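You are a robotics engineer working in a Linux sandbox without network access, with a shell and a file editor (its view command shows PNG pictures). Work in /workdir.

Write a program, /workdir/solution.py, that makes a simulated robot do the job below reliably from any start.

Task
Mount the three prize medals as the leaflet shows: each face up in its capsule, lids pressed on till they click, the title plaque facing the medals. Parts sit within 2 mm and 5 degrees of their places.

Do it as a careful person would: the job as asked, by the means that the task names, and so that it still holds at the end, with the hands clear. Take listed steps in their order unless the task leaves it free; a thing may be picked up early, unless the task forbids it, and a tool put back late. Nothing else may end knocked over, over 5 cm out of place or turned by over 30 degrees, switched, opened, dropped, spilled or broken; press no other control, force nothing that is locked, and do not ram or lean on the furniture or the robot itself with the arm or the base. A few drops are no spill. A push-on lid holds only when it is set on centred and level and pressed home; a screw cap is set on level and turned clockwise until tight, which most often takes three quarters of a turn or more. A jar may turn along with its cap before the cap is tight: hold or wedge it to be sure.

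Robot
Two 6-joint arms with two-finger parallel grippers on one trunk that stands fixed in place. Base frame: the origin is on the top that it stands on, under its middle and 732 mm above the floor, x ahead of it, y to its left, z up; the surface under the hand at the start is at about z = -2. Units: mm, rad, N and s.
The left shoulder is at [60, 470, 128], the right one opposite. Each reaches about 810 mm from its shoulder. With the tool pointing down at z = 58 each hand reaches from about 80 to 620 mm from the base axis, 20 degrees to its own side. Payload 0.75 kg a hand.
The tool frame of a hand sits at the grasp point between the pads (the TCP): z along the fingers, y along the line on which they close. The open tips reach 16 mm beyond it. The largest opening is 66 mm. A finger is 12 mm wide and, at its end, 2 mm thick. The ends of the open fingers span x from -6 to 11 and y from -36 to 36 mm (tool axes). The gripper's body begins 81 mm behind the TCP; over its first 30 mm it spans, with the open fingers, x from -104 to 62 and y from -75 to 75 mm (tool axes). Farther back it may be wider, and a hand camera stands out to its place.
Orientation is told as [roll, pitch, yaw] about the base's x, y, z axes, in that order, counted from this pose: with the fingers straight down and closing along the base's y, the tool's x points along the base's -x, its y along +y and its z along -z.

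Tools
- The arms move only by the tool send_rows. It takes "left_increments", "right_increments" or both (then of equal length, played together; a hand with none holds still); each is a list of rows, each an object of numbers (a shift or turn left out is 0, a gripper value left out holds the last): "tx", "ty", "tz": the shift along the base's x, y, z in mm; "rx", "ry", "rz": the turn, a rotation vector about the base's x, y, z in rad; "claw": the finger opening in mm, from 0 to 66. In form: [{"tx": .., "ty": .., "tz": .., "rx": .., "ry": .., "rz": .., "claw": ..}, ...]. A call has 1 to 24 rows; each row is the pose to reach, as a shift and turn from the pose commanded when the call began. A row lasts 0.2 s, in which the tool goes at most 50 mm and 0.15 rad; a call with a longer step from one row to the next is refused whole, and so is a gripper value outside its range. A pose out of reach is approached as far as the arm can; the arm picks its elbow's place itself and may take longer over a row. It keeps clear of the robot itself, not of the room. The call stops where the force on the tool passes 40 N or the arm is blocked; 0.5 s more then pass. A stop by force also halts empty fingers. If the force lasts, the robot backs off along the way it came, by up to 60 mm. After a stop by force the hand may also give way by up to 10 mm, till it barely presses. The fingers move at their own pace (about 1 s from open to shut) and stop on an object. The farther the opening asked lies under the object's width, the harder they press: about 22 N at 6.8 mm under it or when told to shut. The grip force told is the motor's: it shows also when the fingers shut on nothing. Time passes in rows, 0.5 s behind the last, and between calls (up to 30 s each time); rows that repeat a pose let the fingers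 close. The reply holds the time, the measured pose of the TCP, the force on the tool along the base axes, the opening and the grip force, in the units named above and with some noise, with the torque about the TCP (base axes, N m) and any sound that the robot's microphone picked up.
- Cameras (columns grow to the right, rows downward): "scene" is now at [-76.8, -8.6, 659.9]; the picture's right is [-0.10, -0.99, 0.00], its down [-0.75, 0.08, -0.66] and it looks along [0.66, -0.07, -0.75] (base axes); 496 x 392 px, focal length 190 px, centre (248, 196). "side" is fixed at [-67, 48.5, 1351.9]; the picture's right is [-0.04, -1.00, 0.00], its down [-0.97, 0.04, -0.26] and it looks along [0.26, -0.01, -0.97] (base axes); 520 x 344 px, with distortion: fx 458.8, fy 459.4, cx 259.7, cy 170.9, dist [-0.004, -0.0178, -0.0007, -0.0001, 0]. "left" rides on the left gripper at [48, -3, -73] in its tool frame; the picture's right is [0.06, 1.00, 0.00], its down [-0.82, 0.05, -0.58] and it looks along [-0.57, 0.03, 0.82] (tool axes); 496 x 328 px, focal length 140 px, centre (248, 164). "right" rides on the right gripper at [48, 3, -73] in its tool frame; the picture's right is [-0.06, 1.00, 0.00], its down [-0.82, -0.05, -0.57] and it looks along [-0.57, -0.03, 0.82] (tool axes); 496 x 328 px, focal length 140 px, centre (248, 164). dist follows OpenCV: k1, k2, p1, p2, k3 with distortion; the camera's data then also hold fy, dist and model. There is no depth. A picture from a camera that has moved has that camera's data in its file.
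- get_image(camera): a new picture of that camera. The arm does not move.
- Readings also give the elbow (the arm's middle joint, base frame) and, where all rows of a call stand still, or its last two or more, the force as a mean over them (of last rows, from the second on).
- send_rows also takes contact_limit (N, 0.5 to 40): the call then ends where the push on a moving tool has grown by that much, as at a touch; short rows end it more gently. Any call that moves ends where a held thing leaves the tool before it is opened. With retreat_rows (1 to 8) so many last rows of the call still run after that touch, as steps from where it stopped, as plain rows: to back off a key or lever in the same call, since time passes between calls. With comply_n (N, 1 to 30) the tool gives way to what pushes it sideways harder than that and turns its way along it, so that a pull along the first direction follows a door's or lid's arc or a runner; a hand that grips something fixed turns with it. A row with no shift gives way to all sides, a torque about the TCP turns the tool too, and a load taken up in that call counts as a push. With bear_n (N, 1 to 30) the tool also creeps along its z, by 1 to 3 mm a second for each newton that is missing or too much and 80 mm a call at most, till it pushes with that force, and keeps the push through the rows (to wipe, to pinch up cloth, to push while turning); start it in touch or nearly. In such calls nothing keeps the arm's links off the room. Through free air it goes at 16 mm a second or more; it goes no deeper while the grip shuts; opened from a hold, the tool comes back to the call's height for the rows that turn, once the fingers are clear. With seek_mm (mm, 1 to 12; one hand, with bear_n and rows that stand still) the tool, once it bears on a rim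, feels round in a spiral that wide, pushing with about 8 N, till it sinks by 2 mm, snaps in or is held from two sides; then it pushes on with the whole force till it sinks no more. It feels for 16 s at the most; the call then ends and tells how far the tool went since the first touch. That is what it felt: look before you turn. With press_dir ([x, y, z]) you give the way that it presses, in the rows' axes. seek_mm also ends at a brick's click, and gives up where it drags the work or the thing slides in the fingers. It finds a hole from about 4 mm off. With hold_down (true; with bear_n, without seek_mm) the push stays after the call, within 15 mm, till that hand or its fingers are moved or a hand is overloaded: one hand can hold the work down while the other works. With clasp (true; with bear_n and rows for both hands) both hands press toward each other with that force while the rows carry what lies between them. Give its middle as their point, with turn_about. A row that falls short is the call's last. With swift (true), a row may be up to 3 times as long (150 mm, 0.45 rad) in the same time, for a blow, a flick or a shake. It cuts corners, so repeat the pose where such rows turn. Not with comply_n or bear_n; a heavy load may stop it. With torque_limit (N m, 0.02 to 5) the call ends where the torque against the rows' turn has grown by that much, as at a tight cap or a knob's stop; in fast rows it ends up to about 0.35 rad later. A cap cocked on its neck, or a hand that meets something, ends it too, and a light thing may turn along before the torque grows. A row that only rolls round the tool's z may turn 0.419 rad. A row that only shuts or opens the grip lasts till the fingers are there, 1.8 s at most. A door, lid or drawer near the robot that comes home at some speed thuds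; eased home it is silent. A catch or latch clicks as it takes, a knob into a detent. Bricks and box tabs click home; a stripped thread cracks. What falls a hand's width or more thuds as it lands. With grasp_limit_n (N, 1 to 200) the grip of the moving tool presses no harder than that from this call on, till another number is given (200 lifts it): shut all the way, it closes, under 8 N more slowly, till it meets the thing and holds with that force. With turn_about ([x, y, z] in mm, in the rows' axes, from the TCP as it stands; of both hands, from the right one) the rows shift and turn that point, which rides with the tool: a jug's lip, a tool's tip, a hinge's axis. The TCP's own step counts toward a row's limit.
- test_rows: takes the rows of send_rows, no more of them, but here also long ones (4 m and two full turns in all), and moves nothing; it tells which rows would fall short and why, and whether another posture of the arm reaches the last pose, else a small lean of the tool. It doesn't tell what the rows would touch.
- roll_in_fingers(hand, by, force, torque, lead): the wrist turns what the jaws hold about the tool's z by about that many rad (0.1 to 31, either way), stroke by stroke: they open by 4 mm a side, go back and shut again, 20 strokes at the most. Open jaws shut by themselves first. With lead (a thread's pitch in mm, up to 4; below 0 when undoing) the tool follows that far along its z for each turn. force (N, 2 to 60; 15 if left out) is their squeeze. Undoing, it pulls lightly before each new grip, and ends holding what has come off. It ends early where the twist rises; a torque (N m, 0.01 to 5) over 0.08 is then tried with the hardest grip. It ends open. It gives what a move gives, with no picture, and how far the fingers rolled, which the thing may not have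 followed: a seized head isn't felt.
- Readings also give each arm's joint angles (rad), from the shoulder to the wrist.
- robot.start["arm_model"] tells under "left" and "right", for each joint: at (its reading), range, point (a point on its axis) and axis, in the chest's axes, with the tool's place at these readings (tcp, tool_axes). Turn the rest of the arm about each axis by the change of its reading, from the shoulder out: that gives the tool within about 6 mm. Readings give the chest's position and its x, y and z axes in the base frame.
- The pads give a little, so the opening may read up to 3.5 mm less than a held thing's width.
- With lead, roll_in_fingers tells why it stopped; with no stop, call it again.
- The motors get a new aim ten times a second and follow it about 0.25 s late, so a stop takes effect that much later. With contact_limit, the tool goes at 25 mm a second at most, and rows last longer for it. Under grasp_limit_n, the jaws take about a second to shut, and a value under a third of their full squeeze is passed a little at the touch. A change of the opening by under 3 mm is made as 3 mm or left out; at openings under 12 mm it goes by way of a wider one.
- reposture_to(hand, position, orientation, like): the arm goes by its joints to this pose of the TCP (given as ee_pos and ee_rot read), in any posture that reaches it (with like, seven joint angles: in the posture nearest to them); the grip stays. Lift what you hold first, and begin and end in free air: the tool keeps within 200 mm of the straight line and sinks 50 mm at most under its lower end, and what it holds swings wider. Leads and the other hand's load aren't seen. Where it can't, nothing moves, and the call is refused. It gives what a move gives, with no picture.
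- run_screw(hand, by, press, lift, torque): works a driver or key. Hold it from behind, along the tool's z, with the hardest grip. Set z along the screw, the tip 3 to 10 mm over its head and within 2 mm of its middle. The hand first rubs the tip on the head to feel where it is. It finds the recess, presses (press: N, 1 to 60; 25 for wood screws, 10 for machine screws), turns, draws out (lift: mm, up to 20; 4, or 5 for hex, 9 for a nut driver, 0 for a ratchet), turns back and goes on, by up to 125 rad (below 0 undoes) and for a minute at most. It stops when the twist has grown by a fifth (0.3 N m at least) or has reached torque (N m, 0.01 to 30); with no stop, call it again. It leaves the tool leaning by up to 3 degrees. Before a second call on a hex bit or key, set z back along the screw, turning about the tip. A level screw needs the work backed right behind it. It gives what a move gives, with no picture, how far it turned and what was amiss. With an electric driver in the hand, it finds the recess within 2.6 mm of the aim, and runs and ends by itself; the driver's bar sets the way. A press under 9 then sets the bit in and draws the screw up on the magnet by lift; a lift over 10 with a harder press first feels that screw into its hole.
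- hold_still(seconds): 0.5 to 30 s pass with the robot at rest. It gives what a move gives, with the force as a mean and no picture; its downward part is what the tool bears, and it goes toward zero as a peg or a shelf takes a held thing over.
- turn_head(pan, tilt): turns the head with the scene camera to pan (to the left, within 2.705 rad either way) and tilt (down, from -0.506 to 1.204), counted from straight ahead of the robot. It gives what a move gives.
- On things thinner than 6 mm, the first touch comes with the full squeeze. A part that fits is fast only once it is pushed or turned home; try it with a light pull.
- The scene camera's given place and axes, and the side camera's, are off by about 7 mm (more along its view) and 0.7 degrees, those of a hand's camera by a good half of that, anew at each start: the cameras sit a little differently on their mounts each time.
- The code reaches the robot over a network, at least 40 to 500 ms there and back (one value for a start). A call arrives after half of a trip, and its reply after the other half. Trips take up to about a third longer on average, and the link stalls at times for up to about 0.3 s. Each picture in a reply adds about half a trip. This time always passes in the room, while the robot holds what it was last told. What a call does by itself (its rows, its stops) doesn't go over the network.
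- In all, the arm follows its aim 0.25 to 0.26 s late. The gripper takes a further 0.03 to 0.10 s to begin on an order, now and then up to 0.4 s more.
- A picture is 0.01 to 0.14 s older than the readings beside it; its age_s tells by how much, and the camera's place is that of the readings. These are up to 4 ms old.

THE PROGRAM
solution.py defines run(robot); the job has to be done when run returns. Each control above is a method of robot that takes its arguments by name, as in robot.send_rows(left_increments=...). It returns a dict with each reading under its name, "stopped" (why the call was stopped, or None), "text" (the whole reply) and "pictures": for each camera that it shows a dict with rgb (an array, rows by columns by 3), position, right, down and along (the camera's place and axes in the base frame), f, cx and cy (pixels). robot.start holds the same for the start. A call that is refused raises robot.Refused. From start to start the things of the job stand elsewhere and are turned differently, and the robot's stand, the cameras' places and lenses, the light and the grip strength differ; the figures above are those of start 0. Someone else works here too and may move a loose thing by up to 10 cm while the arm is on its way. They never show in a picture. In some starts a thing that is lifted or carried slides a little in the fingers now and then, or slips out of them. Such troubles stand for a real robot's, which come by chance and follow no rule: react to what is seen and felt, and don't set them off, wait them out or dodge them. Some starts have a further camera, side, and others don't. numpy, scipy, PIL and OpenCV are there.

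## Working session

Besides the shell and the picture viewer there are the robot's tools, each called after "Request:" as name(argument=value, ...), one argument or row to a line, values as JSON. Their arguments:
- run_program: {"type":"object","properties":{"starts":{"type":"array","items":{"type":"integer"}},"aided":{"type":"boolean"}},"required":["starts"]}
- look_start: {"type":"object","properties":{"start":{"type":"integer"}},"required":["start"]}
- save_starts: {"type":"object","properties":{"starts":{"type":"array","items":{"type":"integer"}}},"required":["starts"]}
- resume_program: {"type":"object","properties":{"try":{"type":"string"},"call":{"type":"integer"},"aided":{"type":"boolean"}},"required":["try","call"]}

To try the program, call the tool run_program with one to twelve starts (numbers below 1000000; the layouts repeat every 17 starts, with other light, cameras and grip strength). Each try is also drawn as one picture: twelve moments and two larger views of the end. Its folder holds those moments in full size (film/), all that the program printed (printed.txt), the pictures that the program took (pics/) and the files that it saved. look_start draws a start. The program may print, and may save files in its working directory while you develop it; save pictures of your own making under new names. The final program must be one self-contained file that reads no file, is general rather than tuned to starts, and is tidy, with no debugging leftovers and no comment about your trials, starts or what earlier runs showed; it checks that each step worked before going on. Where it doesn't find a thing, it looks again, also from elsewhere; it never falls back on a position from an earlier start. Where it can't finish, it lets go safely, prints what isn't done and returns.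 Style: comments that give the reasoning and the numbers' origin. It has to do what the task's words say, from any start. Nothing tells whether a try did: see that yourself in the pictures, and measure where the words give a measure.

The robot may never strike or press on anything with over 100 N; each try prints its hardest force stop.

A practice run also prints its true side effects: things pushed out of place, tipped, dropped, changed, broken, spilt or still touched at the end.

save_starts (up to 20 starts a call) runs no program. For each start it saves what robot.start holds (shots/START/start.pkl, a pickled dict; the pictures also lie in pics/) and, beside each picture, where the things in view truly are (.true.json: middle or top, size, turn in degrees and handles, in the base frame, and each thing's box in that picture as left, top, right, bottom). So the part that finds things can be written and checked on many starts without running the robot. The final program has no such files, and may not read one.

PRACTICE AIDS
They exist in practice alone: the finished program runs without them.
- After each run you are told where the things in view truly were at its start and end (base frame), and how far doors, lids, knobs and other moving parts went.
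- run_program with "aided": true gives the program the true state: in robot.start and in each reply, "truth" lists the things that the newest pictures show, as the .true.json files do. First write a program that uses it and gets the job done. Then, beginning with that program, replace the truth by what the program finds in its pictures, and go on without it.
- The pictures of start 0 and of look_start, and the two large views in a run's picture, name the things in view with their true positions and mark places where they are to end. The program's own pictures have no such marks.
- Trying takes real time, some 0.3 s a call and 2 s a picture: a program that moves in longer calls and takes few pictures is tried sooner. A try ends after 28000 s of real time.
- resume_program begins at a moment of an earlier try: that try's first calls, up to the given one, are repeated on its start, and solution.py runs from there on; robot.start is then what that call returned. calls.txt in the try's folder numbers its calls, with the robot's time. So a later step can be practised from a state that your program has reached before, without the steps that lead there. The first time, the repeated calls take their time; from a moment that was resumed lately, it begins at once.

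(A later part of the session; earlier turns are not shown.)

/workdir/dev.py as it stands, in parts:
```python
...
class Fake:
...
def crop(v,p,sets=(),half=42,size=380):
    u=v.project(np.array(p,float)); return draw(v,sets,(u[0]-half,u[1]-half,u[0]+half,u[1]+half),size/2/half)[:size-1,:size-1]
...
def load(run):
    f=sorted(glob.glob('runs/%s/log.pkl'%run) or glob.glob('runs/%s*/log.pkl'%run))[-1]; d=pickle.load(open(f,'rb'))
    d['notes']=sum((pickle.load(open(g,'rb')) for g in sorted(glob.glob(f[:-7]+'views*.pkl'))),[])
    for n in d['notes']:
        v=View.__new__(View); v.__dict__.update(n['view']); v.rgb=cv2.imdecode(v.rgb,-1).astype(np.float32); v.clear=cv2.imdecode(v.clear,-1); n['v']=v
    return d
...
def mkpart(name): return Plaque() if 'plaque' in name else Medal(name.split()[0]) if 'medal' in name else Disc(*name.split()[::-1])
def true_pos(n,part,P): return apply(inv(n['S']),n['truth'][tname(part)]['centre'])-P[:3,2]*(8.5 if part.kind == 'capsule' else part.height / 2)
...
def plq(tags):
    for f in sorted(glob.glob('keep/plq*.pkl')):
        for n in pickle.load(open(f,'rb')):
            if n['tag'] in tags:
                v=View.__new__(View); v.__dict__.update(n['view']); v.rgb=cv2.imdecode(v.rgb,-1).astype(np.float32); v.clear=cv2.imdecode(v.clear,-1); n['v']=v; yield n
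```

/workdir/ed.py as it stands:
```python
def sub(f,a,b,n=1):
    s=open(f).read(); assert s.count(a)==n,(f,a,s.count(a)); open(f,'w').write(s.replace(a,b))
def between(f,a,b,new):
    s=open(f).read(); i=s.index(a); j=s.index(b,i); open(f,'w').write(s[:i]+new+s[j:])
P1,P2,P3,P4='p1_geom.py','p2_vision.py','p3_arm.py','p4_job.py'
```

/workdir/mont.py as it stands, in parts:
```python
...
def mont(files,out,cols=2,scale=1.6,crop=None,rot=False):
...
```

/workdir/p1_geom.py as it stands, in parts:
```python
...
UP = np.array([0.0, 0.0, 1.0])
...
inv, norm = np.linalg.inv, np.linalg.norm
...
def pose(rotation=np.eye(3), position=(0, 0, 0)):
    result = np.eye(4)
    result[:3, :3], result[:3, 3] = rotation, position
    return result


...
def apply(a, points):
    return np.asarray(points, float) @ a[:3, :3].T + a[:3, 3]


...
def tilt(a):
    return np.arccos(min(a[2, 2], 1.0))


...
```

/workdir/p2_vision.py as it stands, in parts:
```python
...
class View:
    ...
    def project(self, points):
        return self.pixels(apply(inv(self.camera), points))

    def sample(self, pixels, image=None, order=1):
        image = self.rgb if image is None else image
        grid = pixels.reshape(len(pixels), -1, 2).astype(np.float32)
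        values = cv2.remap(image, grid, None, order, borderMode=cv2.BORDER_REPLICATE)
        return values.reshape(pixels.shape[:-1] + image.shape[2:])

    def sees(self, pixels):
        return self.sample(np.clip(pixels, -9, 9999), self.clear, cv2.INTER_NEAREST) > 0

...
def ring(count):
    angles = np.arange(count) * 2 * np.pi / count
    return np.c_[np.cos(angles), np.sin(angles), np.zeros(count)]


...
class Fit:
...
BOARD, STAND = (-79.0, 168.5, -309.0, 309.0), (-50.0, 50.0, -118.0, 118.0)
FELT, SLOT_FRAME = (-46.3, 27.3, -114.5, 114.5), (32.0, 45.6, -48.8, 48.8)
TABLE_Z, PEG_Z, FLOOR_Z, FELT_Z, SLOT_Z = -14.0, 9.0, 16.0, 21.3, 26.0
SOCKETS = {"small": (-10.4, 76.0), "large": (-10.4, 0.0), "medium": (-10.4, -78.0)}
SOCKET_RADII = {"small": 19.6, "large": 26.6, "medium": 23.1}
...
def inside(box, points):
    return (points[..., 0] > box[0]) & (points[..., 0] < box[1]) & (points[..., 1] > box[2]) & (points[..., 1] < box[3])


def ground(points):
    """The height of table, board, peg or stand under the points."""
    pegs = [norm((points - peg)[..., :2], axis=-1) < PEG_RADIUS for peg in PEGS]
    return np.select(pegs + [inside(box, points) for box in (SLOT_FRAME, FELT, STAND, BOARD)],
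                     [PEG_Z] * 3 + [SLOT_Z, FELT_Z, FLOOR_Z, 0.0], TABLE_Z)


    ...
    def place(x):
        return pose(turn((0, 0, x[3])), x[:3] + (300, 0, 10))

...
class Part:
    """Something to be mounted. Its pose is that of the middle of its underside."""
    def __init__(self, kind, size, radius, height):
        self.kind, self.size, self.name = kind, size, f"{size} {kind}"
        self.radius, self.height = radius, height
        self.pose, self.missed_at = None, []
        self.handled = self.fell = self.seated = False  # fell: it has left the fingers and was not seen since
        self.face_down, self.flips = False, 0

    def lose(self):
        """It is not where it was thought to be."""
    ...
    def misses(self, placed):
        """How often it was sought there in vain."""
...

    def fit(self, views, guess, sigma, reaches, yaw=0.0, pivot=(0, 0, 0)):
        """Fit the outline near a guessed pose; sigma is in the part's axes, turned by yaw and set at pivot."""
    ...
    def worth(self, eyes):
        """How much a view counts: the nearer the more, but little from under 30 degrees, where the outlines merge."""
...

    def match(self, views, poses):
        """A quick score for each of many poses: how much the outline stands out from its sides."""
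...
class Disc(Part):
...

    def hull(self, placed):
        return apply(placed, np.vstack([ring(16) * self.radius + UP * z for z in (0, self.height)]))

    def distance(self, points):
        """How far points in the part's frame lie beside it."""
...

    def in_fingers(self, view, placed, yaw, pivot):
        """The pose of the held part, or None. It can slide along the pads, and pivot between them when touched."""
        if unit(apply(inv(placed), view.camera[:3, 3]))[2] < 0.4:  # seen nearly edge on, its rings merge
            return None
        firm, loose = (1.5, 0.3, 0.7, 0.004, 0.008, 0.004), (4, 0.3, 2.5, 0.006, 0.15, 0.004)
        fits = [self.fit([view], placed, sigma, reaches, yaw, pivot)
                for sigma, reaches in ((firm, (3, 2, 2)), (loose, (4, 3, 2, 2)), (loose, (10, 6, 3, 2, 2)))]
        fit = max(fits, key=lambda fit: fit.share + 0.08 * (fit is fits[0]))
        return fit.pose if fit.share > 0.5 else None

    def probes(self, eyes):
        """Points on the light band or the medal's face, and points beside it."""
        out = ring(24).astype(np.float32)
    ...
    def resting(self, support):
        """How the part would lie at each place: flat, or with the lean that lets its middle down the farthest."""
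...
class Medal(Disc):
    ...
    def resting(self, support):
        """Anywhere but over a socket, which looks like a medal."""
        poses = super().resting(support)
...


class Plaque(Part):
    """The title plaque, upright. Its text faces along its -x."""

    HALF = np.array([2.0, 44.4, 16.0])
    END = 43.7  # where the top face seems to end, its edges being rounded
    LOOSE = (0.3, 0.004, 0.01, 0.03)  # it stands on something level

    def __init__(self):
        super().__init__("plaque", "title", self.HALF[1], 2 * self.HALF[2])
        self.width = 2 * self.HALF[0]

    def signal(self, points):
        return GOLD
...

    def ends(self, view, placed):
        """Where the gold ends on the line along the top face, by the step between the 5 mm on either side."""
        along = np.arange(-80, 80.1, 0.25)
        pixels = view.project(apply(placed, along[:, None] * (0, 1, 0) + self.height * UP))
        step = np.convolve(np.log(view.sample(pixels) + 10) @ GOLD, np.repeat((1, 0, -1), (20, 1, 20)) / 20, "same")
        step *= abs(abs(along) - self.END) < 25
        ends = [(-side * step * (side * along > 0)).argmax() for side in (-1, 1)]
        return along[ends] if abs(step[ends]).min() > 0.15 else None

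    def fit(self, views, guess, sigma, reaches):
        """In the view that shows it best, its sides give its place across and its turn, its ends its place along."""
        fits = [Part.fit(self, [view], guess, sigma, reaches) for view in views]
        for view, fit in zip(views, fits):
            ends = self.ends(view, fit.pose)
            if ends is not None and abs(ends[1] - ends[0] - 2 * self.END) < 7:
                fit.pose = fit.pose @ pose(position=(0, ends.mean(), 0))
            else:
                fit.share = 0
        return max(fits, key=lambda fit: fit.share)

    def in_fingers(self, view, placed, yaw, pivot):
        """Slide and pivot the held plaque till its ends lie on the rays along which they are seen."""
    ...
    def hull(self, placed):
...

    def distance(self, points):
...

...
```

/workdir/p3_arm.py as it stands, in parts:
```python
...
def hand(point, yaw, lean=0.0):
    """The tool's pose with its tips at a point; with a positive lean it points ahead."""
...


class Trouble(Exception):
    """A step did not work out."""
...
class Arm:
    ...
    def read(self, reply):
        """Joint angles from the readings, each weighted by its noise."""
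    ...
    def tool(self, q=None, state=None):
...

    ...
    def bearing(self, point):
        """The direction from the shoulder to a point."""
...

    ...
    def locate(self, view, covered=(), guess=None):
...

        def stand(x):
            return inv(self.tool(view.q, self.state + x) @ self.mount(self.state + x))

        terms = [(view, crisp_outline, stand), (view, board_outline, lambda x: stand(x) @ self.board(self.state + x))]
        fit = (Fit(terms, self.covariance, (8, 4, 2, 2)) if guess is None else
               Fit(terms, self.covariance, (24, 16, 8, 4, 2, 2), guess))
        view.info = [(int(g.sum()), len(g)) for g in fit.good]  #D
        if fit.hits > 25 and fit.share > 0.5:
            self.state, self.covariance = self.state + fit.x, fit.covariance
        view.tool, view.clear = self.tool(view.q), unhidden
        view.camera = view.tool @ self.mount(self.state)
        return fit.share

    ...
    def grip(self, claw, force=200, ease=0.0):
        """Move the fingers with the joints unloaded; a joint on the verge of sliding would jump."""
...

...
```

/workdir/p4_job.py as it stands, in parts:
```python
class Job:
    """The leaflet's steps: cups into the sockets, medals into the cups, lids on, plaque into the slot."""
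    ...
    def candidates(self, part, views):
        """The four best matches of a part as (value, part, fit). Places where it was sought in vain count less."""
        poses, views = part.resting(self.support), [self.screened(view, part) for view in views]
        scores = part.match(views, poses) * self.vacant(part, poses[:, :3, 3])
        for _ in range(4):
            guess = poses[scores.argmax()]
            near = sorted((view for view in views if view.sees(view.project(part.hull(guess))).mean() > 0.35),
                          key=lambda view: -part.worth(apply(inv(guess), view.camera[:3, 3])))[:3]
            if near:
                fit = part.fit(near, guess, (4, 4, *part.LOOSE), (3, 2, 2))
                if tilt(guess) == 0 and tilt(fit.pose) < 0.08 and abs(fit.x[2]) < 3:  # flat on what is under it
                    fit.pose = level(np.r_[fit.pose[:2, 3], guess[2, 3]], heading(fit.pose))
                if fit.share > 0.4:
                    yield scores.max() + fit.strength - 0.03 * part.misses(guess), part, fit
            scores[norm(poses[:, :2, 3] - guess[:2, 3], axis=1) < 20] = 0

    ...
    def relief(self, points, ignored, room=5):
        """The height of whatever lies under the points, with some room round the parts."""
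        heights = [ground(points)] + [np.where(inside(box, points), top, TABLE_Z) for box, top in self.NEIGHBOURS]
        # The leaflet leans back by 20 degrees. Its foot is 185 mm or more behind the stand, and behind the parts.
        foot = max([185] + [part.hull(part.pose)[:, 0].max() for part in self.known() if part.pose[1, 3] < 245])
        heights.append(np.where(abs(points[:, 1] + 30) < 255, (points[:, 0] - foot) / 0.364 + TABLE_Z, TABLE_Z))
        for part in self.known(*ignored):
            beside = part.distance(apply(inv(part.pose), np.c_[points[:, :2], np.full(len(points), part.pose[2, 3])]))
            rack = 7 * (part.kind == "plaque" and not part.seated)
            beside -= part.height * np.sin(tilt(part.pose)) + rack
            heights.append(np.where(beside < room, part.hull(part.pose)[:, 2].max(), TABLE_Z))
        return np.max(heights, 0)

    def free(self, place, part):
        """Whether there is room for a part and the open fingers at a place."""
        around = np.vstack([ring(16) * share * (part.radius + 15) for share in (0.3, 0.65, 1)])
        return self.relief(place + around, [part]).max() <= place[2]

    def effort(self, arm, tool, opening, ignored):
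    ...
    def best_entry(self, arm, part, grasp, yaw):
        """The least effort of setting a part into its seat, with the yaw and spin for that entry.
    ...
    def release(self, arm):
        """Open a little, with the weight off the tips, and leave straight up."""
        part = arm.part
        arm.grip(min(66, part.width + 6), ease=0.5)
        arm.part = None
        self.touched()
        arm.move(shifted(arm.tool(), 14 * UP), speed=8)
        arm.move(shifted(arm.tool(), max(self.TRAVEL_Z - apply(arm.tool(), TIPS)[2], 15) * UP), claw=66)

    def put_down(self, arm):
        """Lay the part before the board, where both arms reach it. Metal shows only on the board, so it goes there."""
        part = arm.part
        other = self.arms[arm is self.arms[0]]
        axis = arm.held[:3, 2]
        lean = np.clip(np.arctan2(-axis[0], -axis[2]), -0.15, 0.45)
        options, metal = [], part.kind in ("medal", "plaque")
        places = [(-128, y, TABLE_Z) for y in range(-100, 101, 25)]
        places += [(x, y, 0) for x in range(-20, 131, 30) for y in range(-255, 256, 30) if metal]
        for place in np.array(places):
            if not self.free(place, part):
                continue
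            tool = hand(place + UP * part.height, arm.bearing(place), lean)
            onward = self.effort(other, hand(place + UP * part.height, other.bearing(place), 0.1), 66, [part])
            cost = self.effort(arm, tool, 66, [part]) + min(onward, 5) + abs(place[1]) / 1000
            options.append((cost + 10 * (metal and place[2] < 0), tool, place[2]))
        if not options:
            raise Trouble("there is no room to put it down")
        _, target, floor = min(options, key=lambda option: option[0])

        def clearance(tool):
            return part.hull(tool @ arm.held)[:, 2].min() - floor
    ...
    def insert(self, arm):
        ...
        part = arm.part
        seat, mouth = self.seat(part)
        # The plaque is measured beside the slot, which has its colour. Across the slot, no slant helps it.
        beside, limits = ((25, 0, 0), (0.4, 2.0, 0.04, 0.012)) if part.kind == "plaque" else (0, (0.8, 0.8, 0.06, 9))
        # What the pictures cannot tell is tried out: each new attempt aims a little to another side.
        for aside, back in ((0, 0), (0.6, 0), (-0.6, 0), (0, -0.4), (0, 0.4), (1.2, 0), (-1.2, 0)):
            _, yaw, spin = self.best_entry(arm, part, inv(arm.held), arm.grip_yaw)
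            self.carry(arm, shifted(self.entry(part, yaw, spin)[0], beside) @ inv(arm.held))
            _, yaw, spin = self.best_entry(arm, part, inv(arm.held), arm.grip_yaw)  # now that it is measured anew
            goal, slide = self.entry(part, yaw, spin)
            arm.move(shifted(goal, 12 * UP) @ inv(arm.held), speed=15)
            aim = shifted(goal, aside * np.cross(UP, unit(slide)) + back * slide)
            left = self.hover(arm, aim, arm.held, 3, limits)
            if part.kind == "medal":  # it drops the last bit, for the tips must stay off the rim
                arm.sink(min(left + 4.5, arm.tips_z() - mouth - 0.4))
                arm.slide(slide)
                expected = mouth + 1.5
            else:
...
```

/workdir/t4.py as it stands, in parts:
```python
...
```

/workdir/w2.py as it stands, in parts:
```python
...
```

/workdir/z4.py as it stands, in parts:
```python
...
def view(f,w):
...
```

```bash
cd /workdir && cat o3.txt; cat > w3.py <<'E'
exec(open('dev.py').read())
d=load('036_start202'); P=mkpart('small cup'); V=[n['v'] for n in d['notes'] if n['tag']=='search' and n['n']<=100]
J=Job(Fake(d['start'])); poses=P.resting(J.support); poses=poses[norm(poses[:,:2,3]-(122,312),axis=1)<6]
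s=P.match(V,poses)
for p,x in zip(poses,s): print(p[:3,3],'%.0f'%(tilt(p)*57.3),p[:3,2],'%.3f'%x)
g=poses[s.argmax()]
near = sorted((view for view in V if view.sees(view.project(P.hull(g))).mean() > 0.35), key=lambda view: -P.worth(apply(inv(g), view.camera[:3, 3])))
print([(v.camera[:3,3],P.worth(apply(inv(g), v.camera[:3, 3]))) for v in near])
f=P.fit(near[:3],g,(4,4,*P.LOOSE),(3,2,2)); print(f.pose[:3,3],f.share,f.strength,P.match(V,f.pose[None]),[P.match([v],f.pose[None]) for v in near], [g.mean() for g in f.good])
for v in near[:3]:
    f=P.fit([v],g,(4,4,*P.LOOSE),(3,2,2)); print(f.pose[:3,3],f.share,f.strength,P.match([v],f.pose[None]), v.info)
E
python3 w3.py
```

```text
[117.5  310.    -2.24] 42 [0.   0.67 0.75] -0.031
[117.5  312.5   -3.35] 34 [0.   0.56 0.83] -0.040
[117.5  315.    -4.29] 30 [0.   0.5  0.87] -0.048
[120.  307.5   0. ] 0 [0. 0. 1.] -0.053
[120.   310.    -2.24] 42 [0.   0.67 0.75] -0.003
[120.   312.5   -3.35] 34 [0.   0.56 0.83] 0.000
[120.   315.    -4.29] 30 [0.   0.5  0.87] -0.021
[120.   317.5   -5.41] 30 [0.   0.5  0.87] 0.000
[122.5 307.5   0. ] 0 [0. 0. 1.] -0.046
[122.5  310.    -2.24] 42 [0.   0.67 0.75] 0.039
[122.5  312.5   -3.35] 34 [0.   0.56 0.83] 0.031
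[122.5  315.    -4.29] 30 [0.   0.5  0.87] 0.008
[122.5  317.5   -5.41] 30 [0.   0.5  0.87] 0.024
[125.  307.5   0. ] 0 [0. 0. 1.] -0.046
[125.   310.    -2.24] 42 [0.   0.67 0.75] 0.033
[125.   312.5   -3.35] 34 [0.   0.56 0.83] 0.014
[125.   315.    -4.29] 30 [0.   0.5  0.87] -0.020
[127.5  310.    -2.24] 42 [0.   0.67 0.75] -0.001
[127.5  312.5   -3.35] 34 [0.   0.56 0.83] -0.027
[(array([105.68, 278.75, 226.12]), np.float64(1.1702262574713813)), (array([ -5.54, 297.59, 229.28]), np.float64(0.8909481702172822)), (array([105.02, 215.25, 268.68]), np.float64(0.21183876800983126)), (array([-107.8 ,  287.14,  227.84]), np.float64(0.1554489433578674)), (array([  9.23, 207.29, 268.13]), np.float64(0.06323957259883196)), (array([ 64.84, 108.12, 219.24]), np.float64(0.02684393377197201))]
[121.6  312.51   0.13] 0.7743055555555556 0.12764240353477185 [0.15] [array([0.17]), array([0.11]), array([0.01]), array([-0.01]), array([0.]), array([-0.01])] [np.float64(0.90625), np.float64(0.6875), np.float64(0.7291666666666666)]
[121.85 313.24  -1.96] 0.9166666666666666 0.1687544852406669 [0.17] [(0, 0), (31, 33)]
[122.81 311.24  -1.66] 0.8958333333333334 0.15499019928308067 [0.16] [(51, 57), (8, 21)]
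[121.65 314.47  -3.16] 0.7083333333333334 0.10172839110617132 [0.02] [(0, 0), (39, 42)]
```

```bash
cd /workdir && pkill -f t4.py; cat > e.py <<'E'
from ed import *
sub(P4,'''                if fit.share > 0.4:
                    yield scores.max() + fit.strength - 0.03 * part.misses(guess), part, fit
''','''                if fit.share > 0.4:  # a leaning part may lie too far from any of the tried poses to score well there
                    score = max(scores.max(), part.match(views, fit.pose[None])[0])
                    yield score + fit.strength - 0.03 * part.misses(guess), part, fit
''')
E
python3 e.py; (python3 -u t4.py 031_start16{1,5} 031_start17{0,1,2,3,4,5,6,7,8,9} 034_start18{8,9} 034_start19{0,1,2,3,4,5,6,7,8,9} 036_start202 > o3.txt 2>&1 &) ; python3 w2.py 036_start202 031_start161 031_start171 031_start173 031_start177 031_start178 034_start188 034_start190;  python3 t10.py 030 031 033 034; cat o3.txt
```

```text
036_start202 small cup t44 1: 0.11/0.50/376mm t8 | 5:  | 9: 0.08/0.45/651mm t16 | 15: 0.09/0.49/159mm t54 | 21: 0.27/0.77/3mm t44
031_start161 medium cup t21 1: 
031_start171 small cup t25 1:  | 4: 0.31/0.99/1mm t25 0.14/0.61/319mm t44
031_start173 large cup t15 1: 0.37/0.99/1mm t15 0.12/0.51/111mm t7
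031_start173 large lid t16 1: 0.37/1.00/425mm t15 0.10/0.56/232mm t0
031_start177 small cup t0 1: 0.35/0.98/1mm t0 0.14/0.49/169mm t7
031_start177 title plaque t0 1: 
031_start178 medium cup t21 1: 
034_start188 title plaque t0 1: 0.23/0.42/371mm t0 | 5:  | 9: 0.32/0.95/1mm t0 0.16/0.50/5mm t0
034_start190 large lid t16 1:  | 5: 0.11/0.43/319mm t6 | 9: 0.29/0.78/2mm t15
030_start150 tp:1/1
030_start153 lc:1/1 lm:1/1
030_start160 ll:1/1
030_start161 mc:5/7 sm:9/38 sm:9/19 mm:1/38
030_start162 ll:1/1
030_start165 mm:1/1
031_start161 mc:5/7 ll:9/19
031_start165 mm:1/1
031_start170 mc:1/1
031_start172
031_start173 lc:1/1
031_start174 lc:1/1 mc:1/1 lm:1/1
031_start175 mm:1/1
031_start176 ll:1/1
031_start177 sc:1/1
031_start178 mc:5/7 mc:1/1 mc:1/1 !!-1mm t0 mc:1/1 !!-1mm t0 mc:1/1 !!-1mm t0 mc:19/19 !!-1mm t0
033_start186 sl:1/1
033_start187 ll:1/1 sl:1/1
034_start189 sm:1/1 sl:5/5 tp:1/1
034_start194 ml:1/1 ml:1/1
031_start161 16s lc 0.36/4.0 sc 0.34/0.5 mc 0.19/2.8 lm 0.33/0.6 sm 0.35/0.3 mm 0.30/0.6 ll 0.28/2.5 sl 0.37/3.3 ml 0.36/0.8 tp 0.24/1.0
031_start165 16s lc 0.34/4.1 sc 0.30/1.7 mc 0.39/1.4 lm 0.38/0.8 sm 0.37/0.3 mm 0.37/0.2 ll 0.32/0.9 sl 0.37/3.9 ml 0.36/0.4 tp 0.30/1.1
031_start170 18s lc 0.38/0.7 sc 0.35/0.4 mc 0.33/0.3 lm 0.35/0.6 sm 0.34/0.6 mm 0.33/0.1 ll 0.31/2.4 sl 0.38/1.8 ml 0.29/1.8 tp 0.25/1.9
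031_start171 20s lc 0.37/1.9 sc 0.23/1.5 mc 0.27/1.0 lm 0.31/0.5 sm 0.34/0.4 mm 0.30/0.8 ll 0.28/2.7 sl 0.34/6.2 ml 0.27/2.2 tp 0.27/1.7
```

```bash
cd /workdir && pkill -f t4.py; cat > e.py <<'E'
from ed import *
sub(P4,'''                if fit.share > 0.4:  # a leaning part may lie too far from any of the tried poses to score well there
                    score = max(scores.max(), part.match(views, fit.pose[None])[0])
''','''                if fit.share > 0.4:  # a leaning part may lie too far from all tried poses to score well at one
                    score = (scores.max() + max(scores.max(), part.match(views, fit.pose[None])[0])) / 2
''')
E
python3 e.py; export OMP_NUM_THREADS=1 OPENBLAS_NUM_THREADS=1; (python3 -u t4.py 031_start16{1,5} 031_start17{0,1,2,3,4,5,6,7,8,9} 034_start18{8,9} 034_start19{0,1,2,3,4,5,6,7,8,9} 036_start202 > o3.txt 2>&1 &) ; cat > w4.py <<'E'
# profiles along the plaque's top in all logged views
exec(open('dev.py').read())
P=Plaque(); O=[]
for m in plq(['pre','measure','held']):
    v=m['v']
    if m['tag']=='held': g=v.tool@m['h0']
    else: g=Part.fit(P,[v],m['poses'][P.name] if m['tag']=='pre' else m['fit'],(1.5,1.5,.3,.005,.005,.01),(3,2,2)).pose
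    along=np.arange(-80,80.1,.25)
    px=v.project(apply(g,along[:,None,None]*(0,1,0)+np.arange(-6,6.1,.5)[:,None]*(1,0,0)+32*UP))
    O.append(dict(run=m['run'],n=m['n'],tag=m['tag'],rgb=v.sample(px),dy=(true_pos(m,P,g)-g[:3,3])[1]*np.sign(g[1,1]),eye=apply(inv(g),v.camera[:3,3])))
pickle.dump(O,open('keep/prof.pkl','wb')); print(len(O))
E
python3 w4.py; cat > w5.py <<'E'
exec(open('dev.py').read())
O=pickle.load(open('keep/prof.pkl','rb'))
sel=[o for o in O if o['tag']=='pre'][::5]+[o for o in O if o['run']=='036_start209'][:6]
ims=[]
for o in sel:
    im=cv2.resize(np.clip(o['rgb'],0,255).astype(np.uint8).transpose(1,0,2)[:,60:-60],None,fx=2,fy=1.5); im=np.ascontiguousarray(im)
    for y in(-43.7,43.7): im[:6,int((y+65)*8)]=(0,255,255)
    cv2.putText(im,o['run'][-3:]+' '+o['tag']+' %d'%o['eye'][1],(450,10),0,.35,(255,255,255)); ims.append(im)
cv2.imwrite('v/a.png',np.vstack(ims)[...,::-1])
E
python3 w5.py
```

```text
538
```

View /workdir/v/a.png

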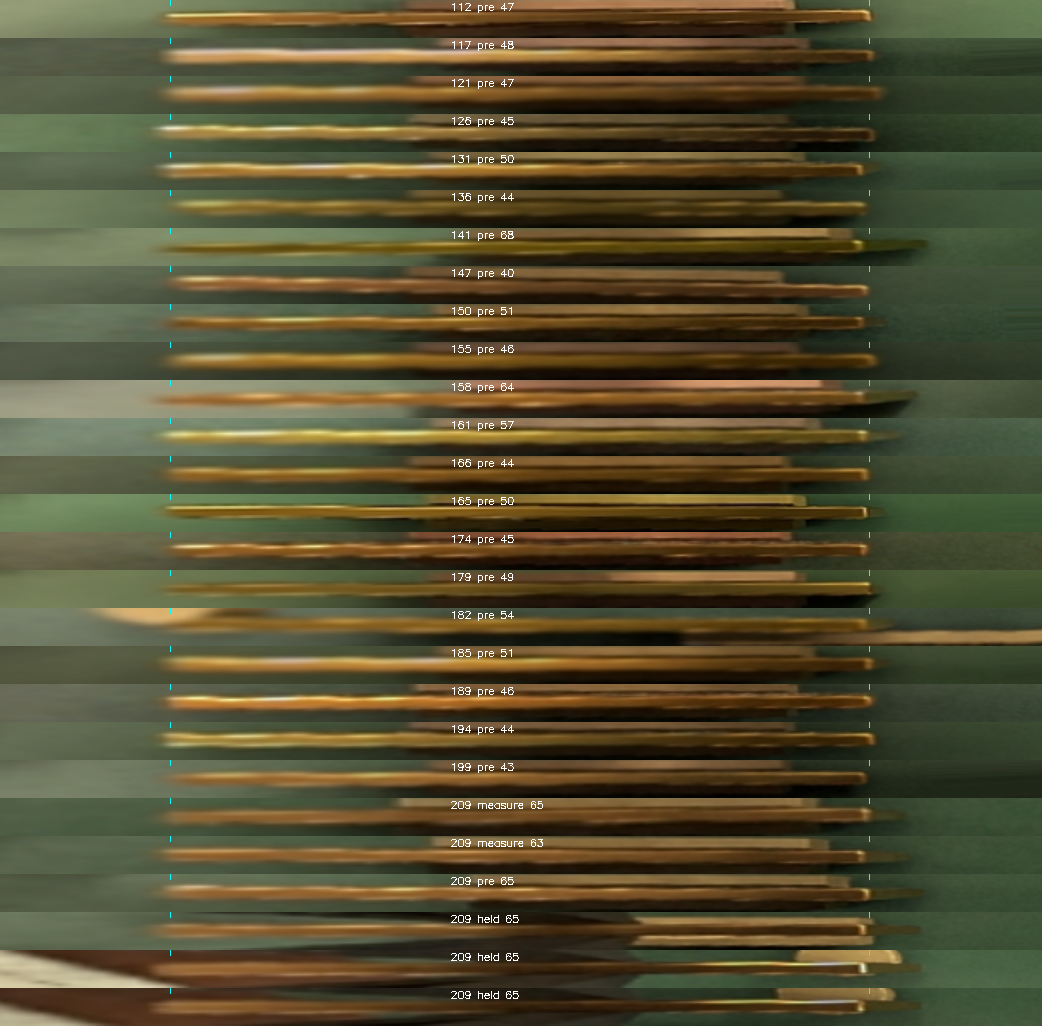

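```bash
cd /workdir && cat > w6.py <<'E'
exec(open('dev.py').read())
O=pickle.load(open('keep/prof.pkl','rb')); along=np.arange(-80,80.1,.25)
O=[o for o in O if o['run'] not in('024_start114',)]
def ends(o,sig,w):
    step=np.convolve(np.log(np.maximum(o['rgb'][:,12],0)+10)@sig,np.repeat((1,0,-1),(w,1,w))/w,'same')*(abs(abs(along)-43.7)<25)
    e=[(-s*step*(s*along>0)).argmax() for s in(-1,1)]
    return np.r_[along[e]-(-43.7,43.7),abs(step[e])]
for tag in('pre','measure','held'):
  S=[o for o in O if o['tag']==tag]; dy=np.array([o['dy'] for o in S]); ey=np.array([o['eye'][1] for o in S])
  for sig in((1,0,-.7),(1,0,-.35),(1,-.3,-.2),(1,-.5,0),(1,0,0),(1,-.7,0),(1,-1,0)):
    for w in(20,10):
        R=np.array([ends(o,sig,w) for o in S]); E=R[:,:2]-dy[:,None]; L=R[:,1]-R[:,0]
        print(tag,sig,w,'med',np.median(E,0),'near lean',np.median(E[ey>56,1]).round(1),'n>3.5',(abs(E-np.median(E,0))>3.5).sum(0),'len',np.median(L),np.percentile(abs(L-np.median(L)),(68,95)),'minstep',np.percentile(R[:,2:],2,axis=0))
E
python3 w6.py; cat o3.txt
```

```text
pre (1, 0, -0.7) 20 med [0.22 0.76] near lean 1.4 n>3.5 [1 1] len 0.5999999999999943 [1.  1.5] minstep [0.35 0.51]
pre (1, 0, -0.7) 10 med [0.13 0.76] near lean 0.7 n>3.5 [1 1] len 0.3499999999999943 [0.75 1.5 ] minstep [0.25 0.44]
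pre (1, 0, -0.35) 20 med [0.3  0.88] near lean 1.1 n>3.5 [1 1] len 0.3499999999999943 [0.75 1.72] minstep [0.19 0.4 ]
pre (1, 0, -0.35) 10 med [0.16 0.76] near lean 0.7 n>3.5 [2 1] len 0.5999999999999943 [0.75 1.5 ] minstep [0.14 0.41]
pre (1, -0.3, -0.2) 20 med [0.17 0.94] near lean 1.2 n>3.5 [1 1] len 0.5999999999999943 [0.75 1.5 ] minstep [0.18 0.37]
pre (1, -0.3, -0.2) 10 med [0.11 0.81] near lean 0.6 n>3.5 [1 1] len 0.5999999999999943 [0.75 1.72] minstep [0.12 0.35]
pre (1, -0.5, 0) 20 med [0.03 1.01] near lean 1.4 n>3.5 [1 1] len 0.8499999999999943 [0.75 1.75] minstep [0.11 0.3 ]
pre (1, -0.5, 0) 10 med [0.03 0.81] near lean 0.5 n>3.5 [3 0] len 0.8499999999999943 [0.75 1.75] minstep [0.07 0.3 ]
pre (1, 0, 0) 20 med [0.3  0.99] near lean 1.4 n>3.5 [8 4] len 0.5999999999999943 [ 1.25 11.77] minstep [0.05 0.17]
pre (1, 0, 0) 10 med [0.3  0.91] near lean 0.8 n>3.5 [11  0] len 0.8499999999999943 [1.   6.95] minstep [0.05 0.27]
pre (1, -0.7, 0) 20 med [-0.    0.92] near lean 1.2 n>3.5 [1 1] len 0.8499999999999943 [0.75 1.5 ] minstep [0.16 0.3 ]
pre (1, -0.7, 0) 10 med [-0.   0.9] near lean 0.6 n>3.5 [1 1] len 0.8499999999999943 [0.75 1.5 ] minstep [0.1  0.28]
pre (1, -1, 0) 20 med [-0.13  0.9 ] near lean 1.1 n>3.5 [1 1] len 1.0999999999999943 [0.75 1.5 ] minstep [0.16 0.29]
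pre (1, -1, 0) 10 med [-0.39  0.86] near lean 0.8 n>3.5 [1 1] len 0.8499999999999943 [0.75 1.5 ] minstep [0.1  0.21]
measure (1, 0, -0.7) 20 med [-0.13  0.43] near lean 0.7 n>3.5 [2 3] len 0.5999999999999943 [0.75 1.5 ] minstep [0.44 0.57]
measure (1, 0, -0.7) 10 med [-0.29  0.43] near lean 0.6 n>3.5 [2 2] len 0.5999999999999943 [0.75 1.75] minstep [0.29 0.43]
measure (1, 0, -0.35) 20 med [-0.19  0.5 ] near lean 0.7 n>3.5 [2 4] len 0.5999999999999943 [0.75 1.44] minstep [0.3  0.35]
measure (1, 0, -0.35) 10 med [-0.24  0.49] near lean 0.6 n>3.5 [1 2] len 0.5999999999999943 [0.75 1.5 ] minstep [0.2  0.35]
measure (1, -0.3, -0.2) 20 med [-0.27  0.52] near lean 0.7 n>3.5 [2 4] len 0.8499999999999943 [0.75 1.25] minstep [0.26 0.35]
measure (1, -0.3, -0.2) 10 med [-0.33  0.57] near lean 0.6 n>3.5 [1 2] len 0.8499999999999943 [0.75 1.5 ] minstep [0.17 0.31]
measure (1, -0.5, 0) 20 med [-0.37  0.56] near lean 0.7 n>3.5 [3 5] len 0.8499999999999943 [0.75 1.5 ] minstep [0.19 0.27]
measure (1, -0.5, 0) 10 med [-0.4   0.57] near lean 0.6 n>3.5 [3 2] len 0.8499999999999943 [0.75 1.5 ] minstep [0.13 0.25]
measure (1, 0, 0) 20 med [-0.3   0.51] near lean 0.5 n>3.5 [6 8] len 0.8499999999999943 [0.75 4.94] minstep [0.12 0.14]
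measure (1, 0, 0) 10 med [-0.2   0.62] near lean 0.8 n>3.5 [7 4] len 0.8499999999999943 [0.75 3.19] minstep [0.09 0.25]
measure (1, -0.7, 0) 20 med [-0.38  0.59] near lean 0.7 n>3.5 [2 3] len 1.0999999999999943 [0.75 1.25] minstep [0.22 0.28]
measure (1, -0.7, 0) 10 med [-0.47  0.59] near lean 0.5 n>3.5 [2 2] len 1.0999999999999943 [0.75 1.25] minstep [0.15 0.25]
measure (1, -1, 0) 20 med [-0.59  0.68] near lean 0.8 n>3.5 [3 2] len 1.0999999999999943 [0.75 1.5 ] minstep [0.2  0.29]
measure (1, -1, 0) 10 med [-0.75  0.62] near lean 0.6 n>3.5 [3 5] len 1.3499999999999943 [0.75 1.5 ] minstep [0.15 0.23]
held (1, 0, -0.7) 20 med [0.34 0.81] near lean 1.8 n>3.5 [11  3] len 0.5999999999999943 [1.   2.88] minstep [0.3  0.49]
held (1, 0, -0.7) 10 med [0.34 0.76] near lean 1.2 n>3.5 [16  3] len 0.3499999999999943 [1.   2.62] minstep [0.21 0.4 ]
held (1, 0, -0.35) 20 med [0.32 0.84] near lean 1.5 n>3.5 [12  2] len 0.5999999999999943 [1.   2.75] minstep [0.2 0.3]
held (1, 0, -0.35) 10 med [0.22 0.81] near lean 1.2 n>3.5 [11  0] len 0.5999999999999943 [1.  2.5] minstep [0.15 0.34]
held (1, -0.3, -0.2) 20 med [0.15 0.84] near lean 1.4 n>3.5 [10  2] len 0.8499999999999943 [1.   2.75] minstep [0.17 0.31]
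held (1, -0.3, -0.2) 10 med [0.13 0.79] near lean 1.2 n>3.5 [12  0] len 0.8499999999999943 [1.   2.75] minstep [0.11 0.3 ]
held (1, -0.5, 0) 20 med [-0.04  0.85] near lean 1.2 n>3.5 [14  4] len 0.8499999999999943 [1.   3.12] minstep [0.07 0.21]
held (1, -0.5, 0) 10 med [-0.1   0.79] near lean 1.2 n>3.5 [14  1] len 0.8499999999999943 [1.   3.25] minstep [0.07 0.21]
held (1, 0, 0) 20 med [-0.07  1.18] near lean 1.2 n>3.5 [26  8] len 1.0999999999999943 [ 1.75 11.  ] minstep [0.04 0.05]
held (1, 0, 0) 10 med [-0.03  1.01] near lean 1.2 n>3.5 [20  3] len 1.0999999999999943 [1.25 7.25] minstep [0.05 0.11]
held (1, -0.7, 0) 20 med [-0.05  0.85] near lean 1.2 n>3.5 [11  4] len 0.8499999999999943 [1.   2.75] minstep [0.1  0.25]
held (1, -0.7, 0) 10 med [-0.1   0.84] near lean 1.2 n>3.5 [13  1] len 0.8499999999999943 [1.   2.75] minstep [0.07 0.24]
held (1, -1, 0) 20 med [-0.18  0.87] near lean 1.5 n>3.5 [12  6] len 1.0999999999999943 [1.   2.75] minstep [0.17 0.27]
held (1, -1, 0) 10 med [-0.18  0.84] near lean 1.2 n>3.5 [14  3] len 1.0999999999999943 [1.   2.88] minstep [0.12 0.22]
031_start161 15s lc 0.35/4.0 sc 0.34/0.5 mc 0.18/2.8 lm 0.33/0.6 sm 0.35/0.3 mm 0.30/0.6 ll 0.28/2.5 sl 0.37/3.3 ml 0.36/0.8 tp 0.24/1.0
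031_start165 15s lc 0.34/4.1 sc 0.30/1.7 mc 0.39/1.4 lm 0.38/0.8 sm 0.37/0.3 mm 0.37/0.2 ll 0.32/0.9 sl 0.37/3.9 ml 0.36/0.4 tp 0.30/1.1
031_start170 16s lc 0.38/0.7 sc 0.35/0.4 mc 0.33/0.3 lm 0.35/0.6 sm 0.34/0.6 mm 0.33/0.1 ll 0.29/2.4 sl 0.38/1.8 ml 0.29/1.8 tp 0.25/1.9
031_start171 16s lc 0.37/1.9 sc 0.23/1.5 mc 0.27/1.0 lm 0.31/0.5 sm 0.34/0.4 mm 0.30/0.8 ll 0.27/2.7 sl 0.33/6.2 ml 0.26/2.2 tp 0.27/1.7
```

```bash
cd /workdir && cat > w7.py <<'E'
exec(open('dev.py').read())
ims=[]
for r in('034_start189','034_start193','034_start197'):
    d=load(r); B=np.array([(x,y,z) for x in(125,141) for y in(184,246) for z in(0,10)],float)
    N=[n for n in d['notes'] if n['v'].sees(n['v'].project(B)).all() and norm(n['v'].camera[:3,3]-B.mean(0))<260]
    for n in [N[0],N[len(N)//2],N[-1]]: v=n['v']; ims.append(crop(v,B.mean(0),[v.project(B)],140*60/norm(v.camera[:3,3]-B.mean(0)),330))
mont(ims,'v/a.png',3,1)
E
python3 w7.py
```

```text
(no output)
```

View /workdir/v/a.png

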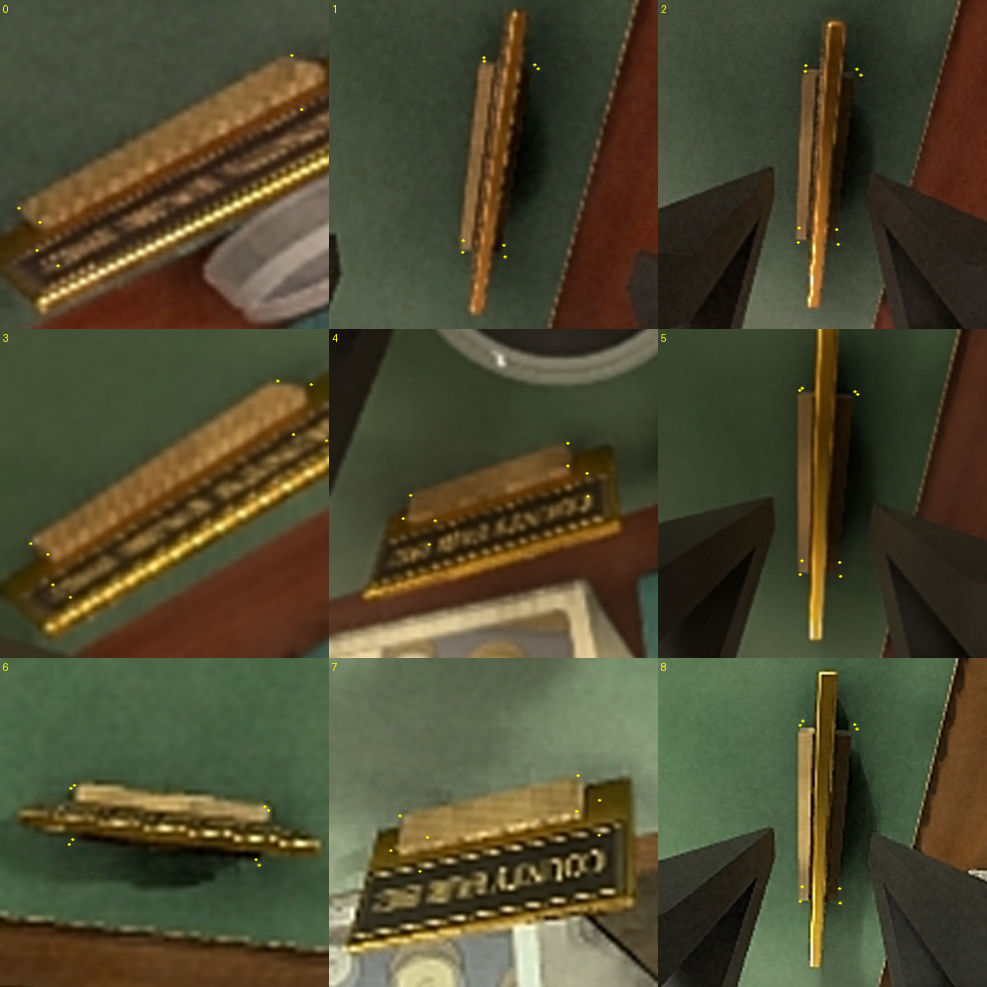

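```bash
cd /workdir && cat > e.py <<'E'
from ed import *
between(P2,'    def ends(self, view, placed):','    def fit(self, views, guess, sigma, reaches):\n        """In the view that shows it best','''    def ends(self, view, placed):
        """Where the gold ends on the line along the top face, by the step between the 2.5 mm on either side.

        Brightness counts too, for the end face, which may show beyond the top, is a darker gold.
        """
        along = np.arange(-80, 80.1, 0.25)
        pixels = view.project(apply(placed, along[:, None] * (0, 1, 0) + self.height * UP))
        gleam = np.log(view.sample(pixels) + 10) @ (1.0, 0.0, -0.4)
        step = np.convolve(gleam, np.repeat((1, 0, -1), (10, 1, 10)) / 10, "same") * (abs(abs(along) - self.END) < 25)
        ends = [(-side * step * (side * along > 0)).argmax() for side in (-1, 1)]
        return along[ends] if abs(step[ends]).min() > 0.08 else None

''')
between(P2,'''    def in_fingers(self, view, placed, yaw, pivot):
        """Slide and pivot''','    def hull(self, placed):\n        return apply(placed, np.array(list(itertools','''    def in_fingers(self, view, placed, yaw, pivot):
        """The pose of the held plaque, or None. The end under the camera tells how far it has slid along the pads.

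        Its length is seen to within 1 mm. If that is off, it has sunk or pivoted, and the picture does not tell which.
        """
        ends, side = self.ends(view, placed), np.sign(apply(inv(placed), view.camera[:3, 3])[1])
        if ends is None:
            return None
        self.askew = abs(ends[1] - ends[0] - 2 * self.END) > 3.5
        return None if self.askew else placed @ pose(position=(0, ends[int(side > 0)] - side * self.END, 0))

''')
sub(P2,"    END = 43.7  #","    END = 44.0  #")
sub(P2,'''        self.face_down, self.flips = False, 0
''','''        self.face_down, self.flips = False, 0
        self.askew = False  # it has shifted in the fingers in a way that cannot be measured
''')
sub(P2,'''FELT, SLOT_FRAME = (-46.3, 27.3, -114.5, 114.5), (32.0, 45.6, -48.8, 48.8)
TABLE_Z, PEG_Z, FLOOR_Z, FELT_Z, SLOT_Z = -14.0, 9.0, 16.0, 21.3, 26.0
''','''FELT, SLOT_FRAME, RACK = (-46.3, 27.3, -114.5, 114.5), (32.0, 45.6, -48.8, 48.8), (124.0, 142.0, 183.0, 247.0)
TABLE_Z, PEG_Z, RACK_Z, FLOOR_Z, FELT_Z, SLOT_Z = -14.0, 9.0, 10.0, 16.0, 21.3, 26.0
''')
sub(P4,'''        heights = [ground(points)] + [np.where(inside(box, points), top, TABLE_Z) for box, top in self.NEIGHBOURS]
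''','''        heights = [np.where(inside(box, points), top, ground(points)) for box, top in [(RACK, RACK_Z)]]
        heights += [np.where(inside(box, points), top, TABLE_Z) for box, top in self.NEIGHBOURS]
'''.replace("[np.where(inside(box, points), top, ground(points)) for box, top in [(RACK, RACK_Z)]]","[np.where(inside(RACK, points), RACK_Z, ground(points))]"))
sub(P4,'''            rack = 7 * (part.kind == "plaque" and not part.seated)
            beside -= part.height * np.sin(tilt(part.pose)) + rack
''','''            beside -= part.height * np.sin(tilt(part.pose))
''')
sub(P4,'''        around = np.vstack([ring(16) * share * (part.radius + 15) for share in (0.3, 0.65, 1)])
        return self.relief(place + around, [part]).max() <= place[2]
''','''        around = np.mgrid[-60:61:4, -60:61:4, 0:1].reshape(3, -1).T
        return self.relief(place + around[part.distance(around) < 15], [part]).max() <= place[2]
''')
sub(P4,'''        """Open a little, with the weight off the tips, and leave straight up."""
        part = arm.part
        arm.grip(min(66, part.width + 6), ease=0.5)
''','''        """Open a little, with the weight off the tips, and leave straight up. The plaque tips easily and gets more room."""
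        arm.grip(np.clip(arm.part.width + 6, 20, 66), ease=0.5)
'''.replace("Open a little, with the weight off the tips, and leave straight up. The plaque tips easily and gets more room.","Open with the weight off the tips and leave straight up. The plaque tips easily, so it gets more room."))
sub(P4,'''            tool = hand(place + UP * part.height, arm.bearing(place), lean)
''','''            yaw = -arm.sign * np.pi / 2 if part.kind == "plaque" else arm.bearing(place)  # the text keeps its way
            tool = hand(place + UP * part.height, yaw, lean)
''')
sub(P4,"lean = np.clip(np.arctan2(-axis[0], -axis[2]), -0.15, 0.45)","lean = np.clip(np.arctan2(-axis[0], -axis[2]), -0.25, 0.45)")
sub(P4,'''            _, yaw, spin = self.best_entry(arm, part, inv(arm.held), arm.grip_yaw)  # now that it is measured anew
''','''            if part.askew:
                raise Trouble("it has to be set down and taken anew")
            _, yaw, spin = self.best_entry(arm, part, inv(arm.held), arm.grip_yaw)  # now that it is measured anew
''')
sub(P3,"if fit.hits > 25 and fit.share > 0.5:","if fit.hits > 15 and fit.share > 0.5:")
E
python3 e.py; cat > w8.py <<'E'
exec(open('dev.py').read())
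P=Plaque(); R=[]; ims=[]
for m in plq(['held']):
    v=m['v']; p0=v.tool@m['h0']; t=m['truth']['title plaque']['tilt']
    e=P.ends(v,p0); e=np.array([np.nan]*2) if e is None else e-(-44,44)
    R.append(np.r_[e[1]-e[0],p0[0,3]<80])
    if not abs(e[1]-e[0])<=3.5 and m['run']!='024_start114':
        print(m['run'],m['n'],p0[:3,3],e,'true',(true_pos(m,P,p0)-p0[:3,3])[1:],'%.1f'%(t-tilt(p0)*57.3))
        ims.append(crop(v,apply(p0,(0,0,25)),[v.project(apply(p0,[(0,-44,32),(0,44,32)]))],80,330))
R=np.array(R); print(len(R),np.nanmedian(R[:,0]),np.nanpercentile(R[R[:,1]>0,0],(5,16,50,84,95)))
mont(ims[:8],'v/a.png',4,1)
E
python3 w8.py; cat o3.txt | cut -c1-150
```

```text
024_start120 453 [63.22 -3.46 48.42] [ 5.  -1.5] true [0.64 0.14] -5.0
025_start127 423 [60.51 -4.87 46.22] [ 5.   -1.75] true [-0.2   0.35] -6.5
026_start147 455 [63.95 -1.68 45.9 ] [6. 0.] true [-0.13 -4.4 ] -0.5
032_start182 918 [63.23 -3.08 48.67] [7.25 0.25] true [-0.78 -5.17] -0.4
036_start209 439 [127.97  77.73  17.44] [-2.25  5.75] true [-1.48 -0.96] -0.7
226 0.0 [-9.  -2.5 -0.5  0.5  1.5]
031_start161 15s lc 0.35/4.0 sc 0.34/0.5 mc 0.18/2.8 lm 0.33/0.6 sm 0.35/0.3 mm 0.30/0.6 ll 0.28/2.5 sl 0.37/3.3 ml 0.36/0.8 tp 0.24/1.0
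031_start165 15s lc 0.34/4.1 sc 0.30/1.7 mc 0.39/1.4 lm 0.38/0.8 sm 0.37/0.3 mm 0.37/0.2 ll 0.32/0.9 sl 0.37/3.9 ml 0.36/0.4 tp 0.30/1.1
031_start170 16s lc 0.38/0.7 sc 0.35/0.4 mc 0.33/0.3 lm 0.35/0.6 sm 0.34/0.6 mm 0.33/0.1 ll 0.29/2.4 sl 0.38/1.8 ml 0.29/1.8 tp 0.25/1.9
031_start171 16s lc 0.37/1.9 sc 0.23/1.5 mc 0.27/1.0 lm 0.31/0.5 sm 0.34/0.4 mm 0.30/0.8 ll 0.27/2.7 sl 0.33/6.2 ml 0.26/2.2 tp 0.27/1.7
031_start172 15s lc 0.34/3.5 sc 0.34/3.8 mc 0.35/3.2 lm 0.34/0.6 sm 0.36/0.2 mm 0.32/0.2 ll 0.31/2.5 sl 0.37/3.7 ml 0.26/2.4 tp 0.29/1.3
031_start173 17s lc 0.36/1.5 sc 0.31/4.9 mc 0.37/4.0 lm 0.37/0.2 sm 0.36/0.4 mm 0.34/0.7 MISSING large lid sl 0.38/0.5 ml 0.33/1.0 tp 0.29/1.6
031_start174 16s lc 0.39/1.0 sc 0.34/4.2 mc 0.37/4.3 lm 0.35/0.2 sm 0.33/0.5 mm 0.33/0.6 ll 0.37/2.1 sl 0.39/2.9 ml 0.28/2.3 tp 0.27/2.0
031_start175 15s lc 0.32/1.0 sc 0.23/2.0 mc 0.31/1.3 lm 0.35/0.5 sm 0.36/0.2 mm 0.30/0.2 ll 0.26/1.9 sl 0.36/5.0 ml 0.34/1.1 tp 0.29/3.2
031_start176 16s lc 0.35/2.1 sc 0.38/1.3 mc 0.35/2.5 lm 0.34/0.5 sm 0.34/0.8 mm 0.31/0.5 ll 0.24/0.5 sl 0.35/3.2 ml 0.30/0.4 tp 0.29/1.3
031_start177 17s lc 0.35/0.5 sc 0.38/0.7 mc 0.28/1.0 lm 0.34/2.6 sm 0.30/0.8 mm 0.29/0.2 ll 0.25/1.0 sl 0.37/3.8 ml 0.35/4.0 MISSING title plaque
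031_start178 17s lc 0.35/2.3 sc 0.33/1.9 mc 0.25/1.7 lm 0.36/0.5 sm 0.35/0.5 mm 0.33/0.2 ll 0.30/2.2 sl 0.38/5.5 ml 0.35/1.0 tp 0.31/2.5
031_start179 17s lc 0.39/1.3 sc 0.35/2.2 mc 0.35/2.1 lm 0.33/0.6 sm 0.31/0.8 mm 0.29/0.5 ll 0.32/2.8 sl 0.36/2.9 ml 0.32/4.5 tp 0.28/2.0
034_start188 20s lc 0.38/1.8 sc 0.28/0.9 mc 0.32/1.3 lm 0.35/0.4 sm 0.34/0.4 mm 0.33/0.2 ll 0.25/0.9 sl 0.35/4.5 ml 0.29/2.1 MISSING title plaque
034_start189 19s lc 0.37/1.7 sc 0.37/0.7 mc 0.35/2.9 lm 0.34/0.3 sm 0.35/0.1 mm 0.32/0.2 ll 0.30/3.2 sl 0.37/3.8 ml 0.28/2.2 tp 0.24/3.5
034_start190 19s lc 0.37/1.0 sc 0.33/3.8 mc 0.35/2.4 lm 0.35/0.7 sm 0.35/0.9 mm 0.34/0.2 MISSING large lid sl 0.38/1.8 ml 0.33/3.8 tp 0.23/2.4
034_start191 17s lc 0.39/0.8 sc 0.35/3.1 mc 0.39/2.3 lm 0.34/1.2 sm 0.35/0.2 mm 0.34/1.0 ll 0.34/1.0 sl 0.33/0.3 ml 0.24/1.4 tp 0.28/2.6
```

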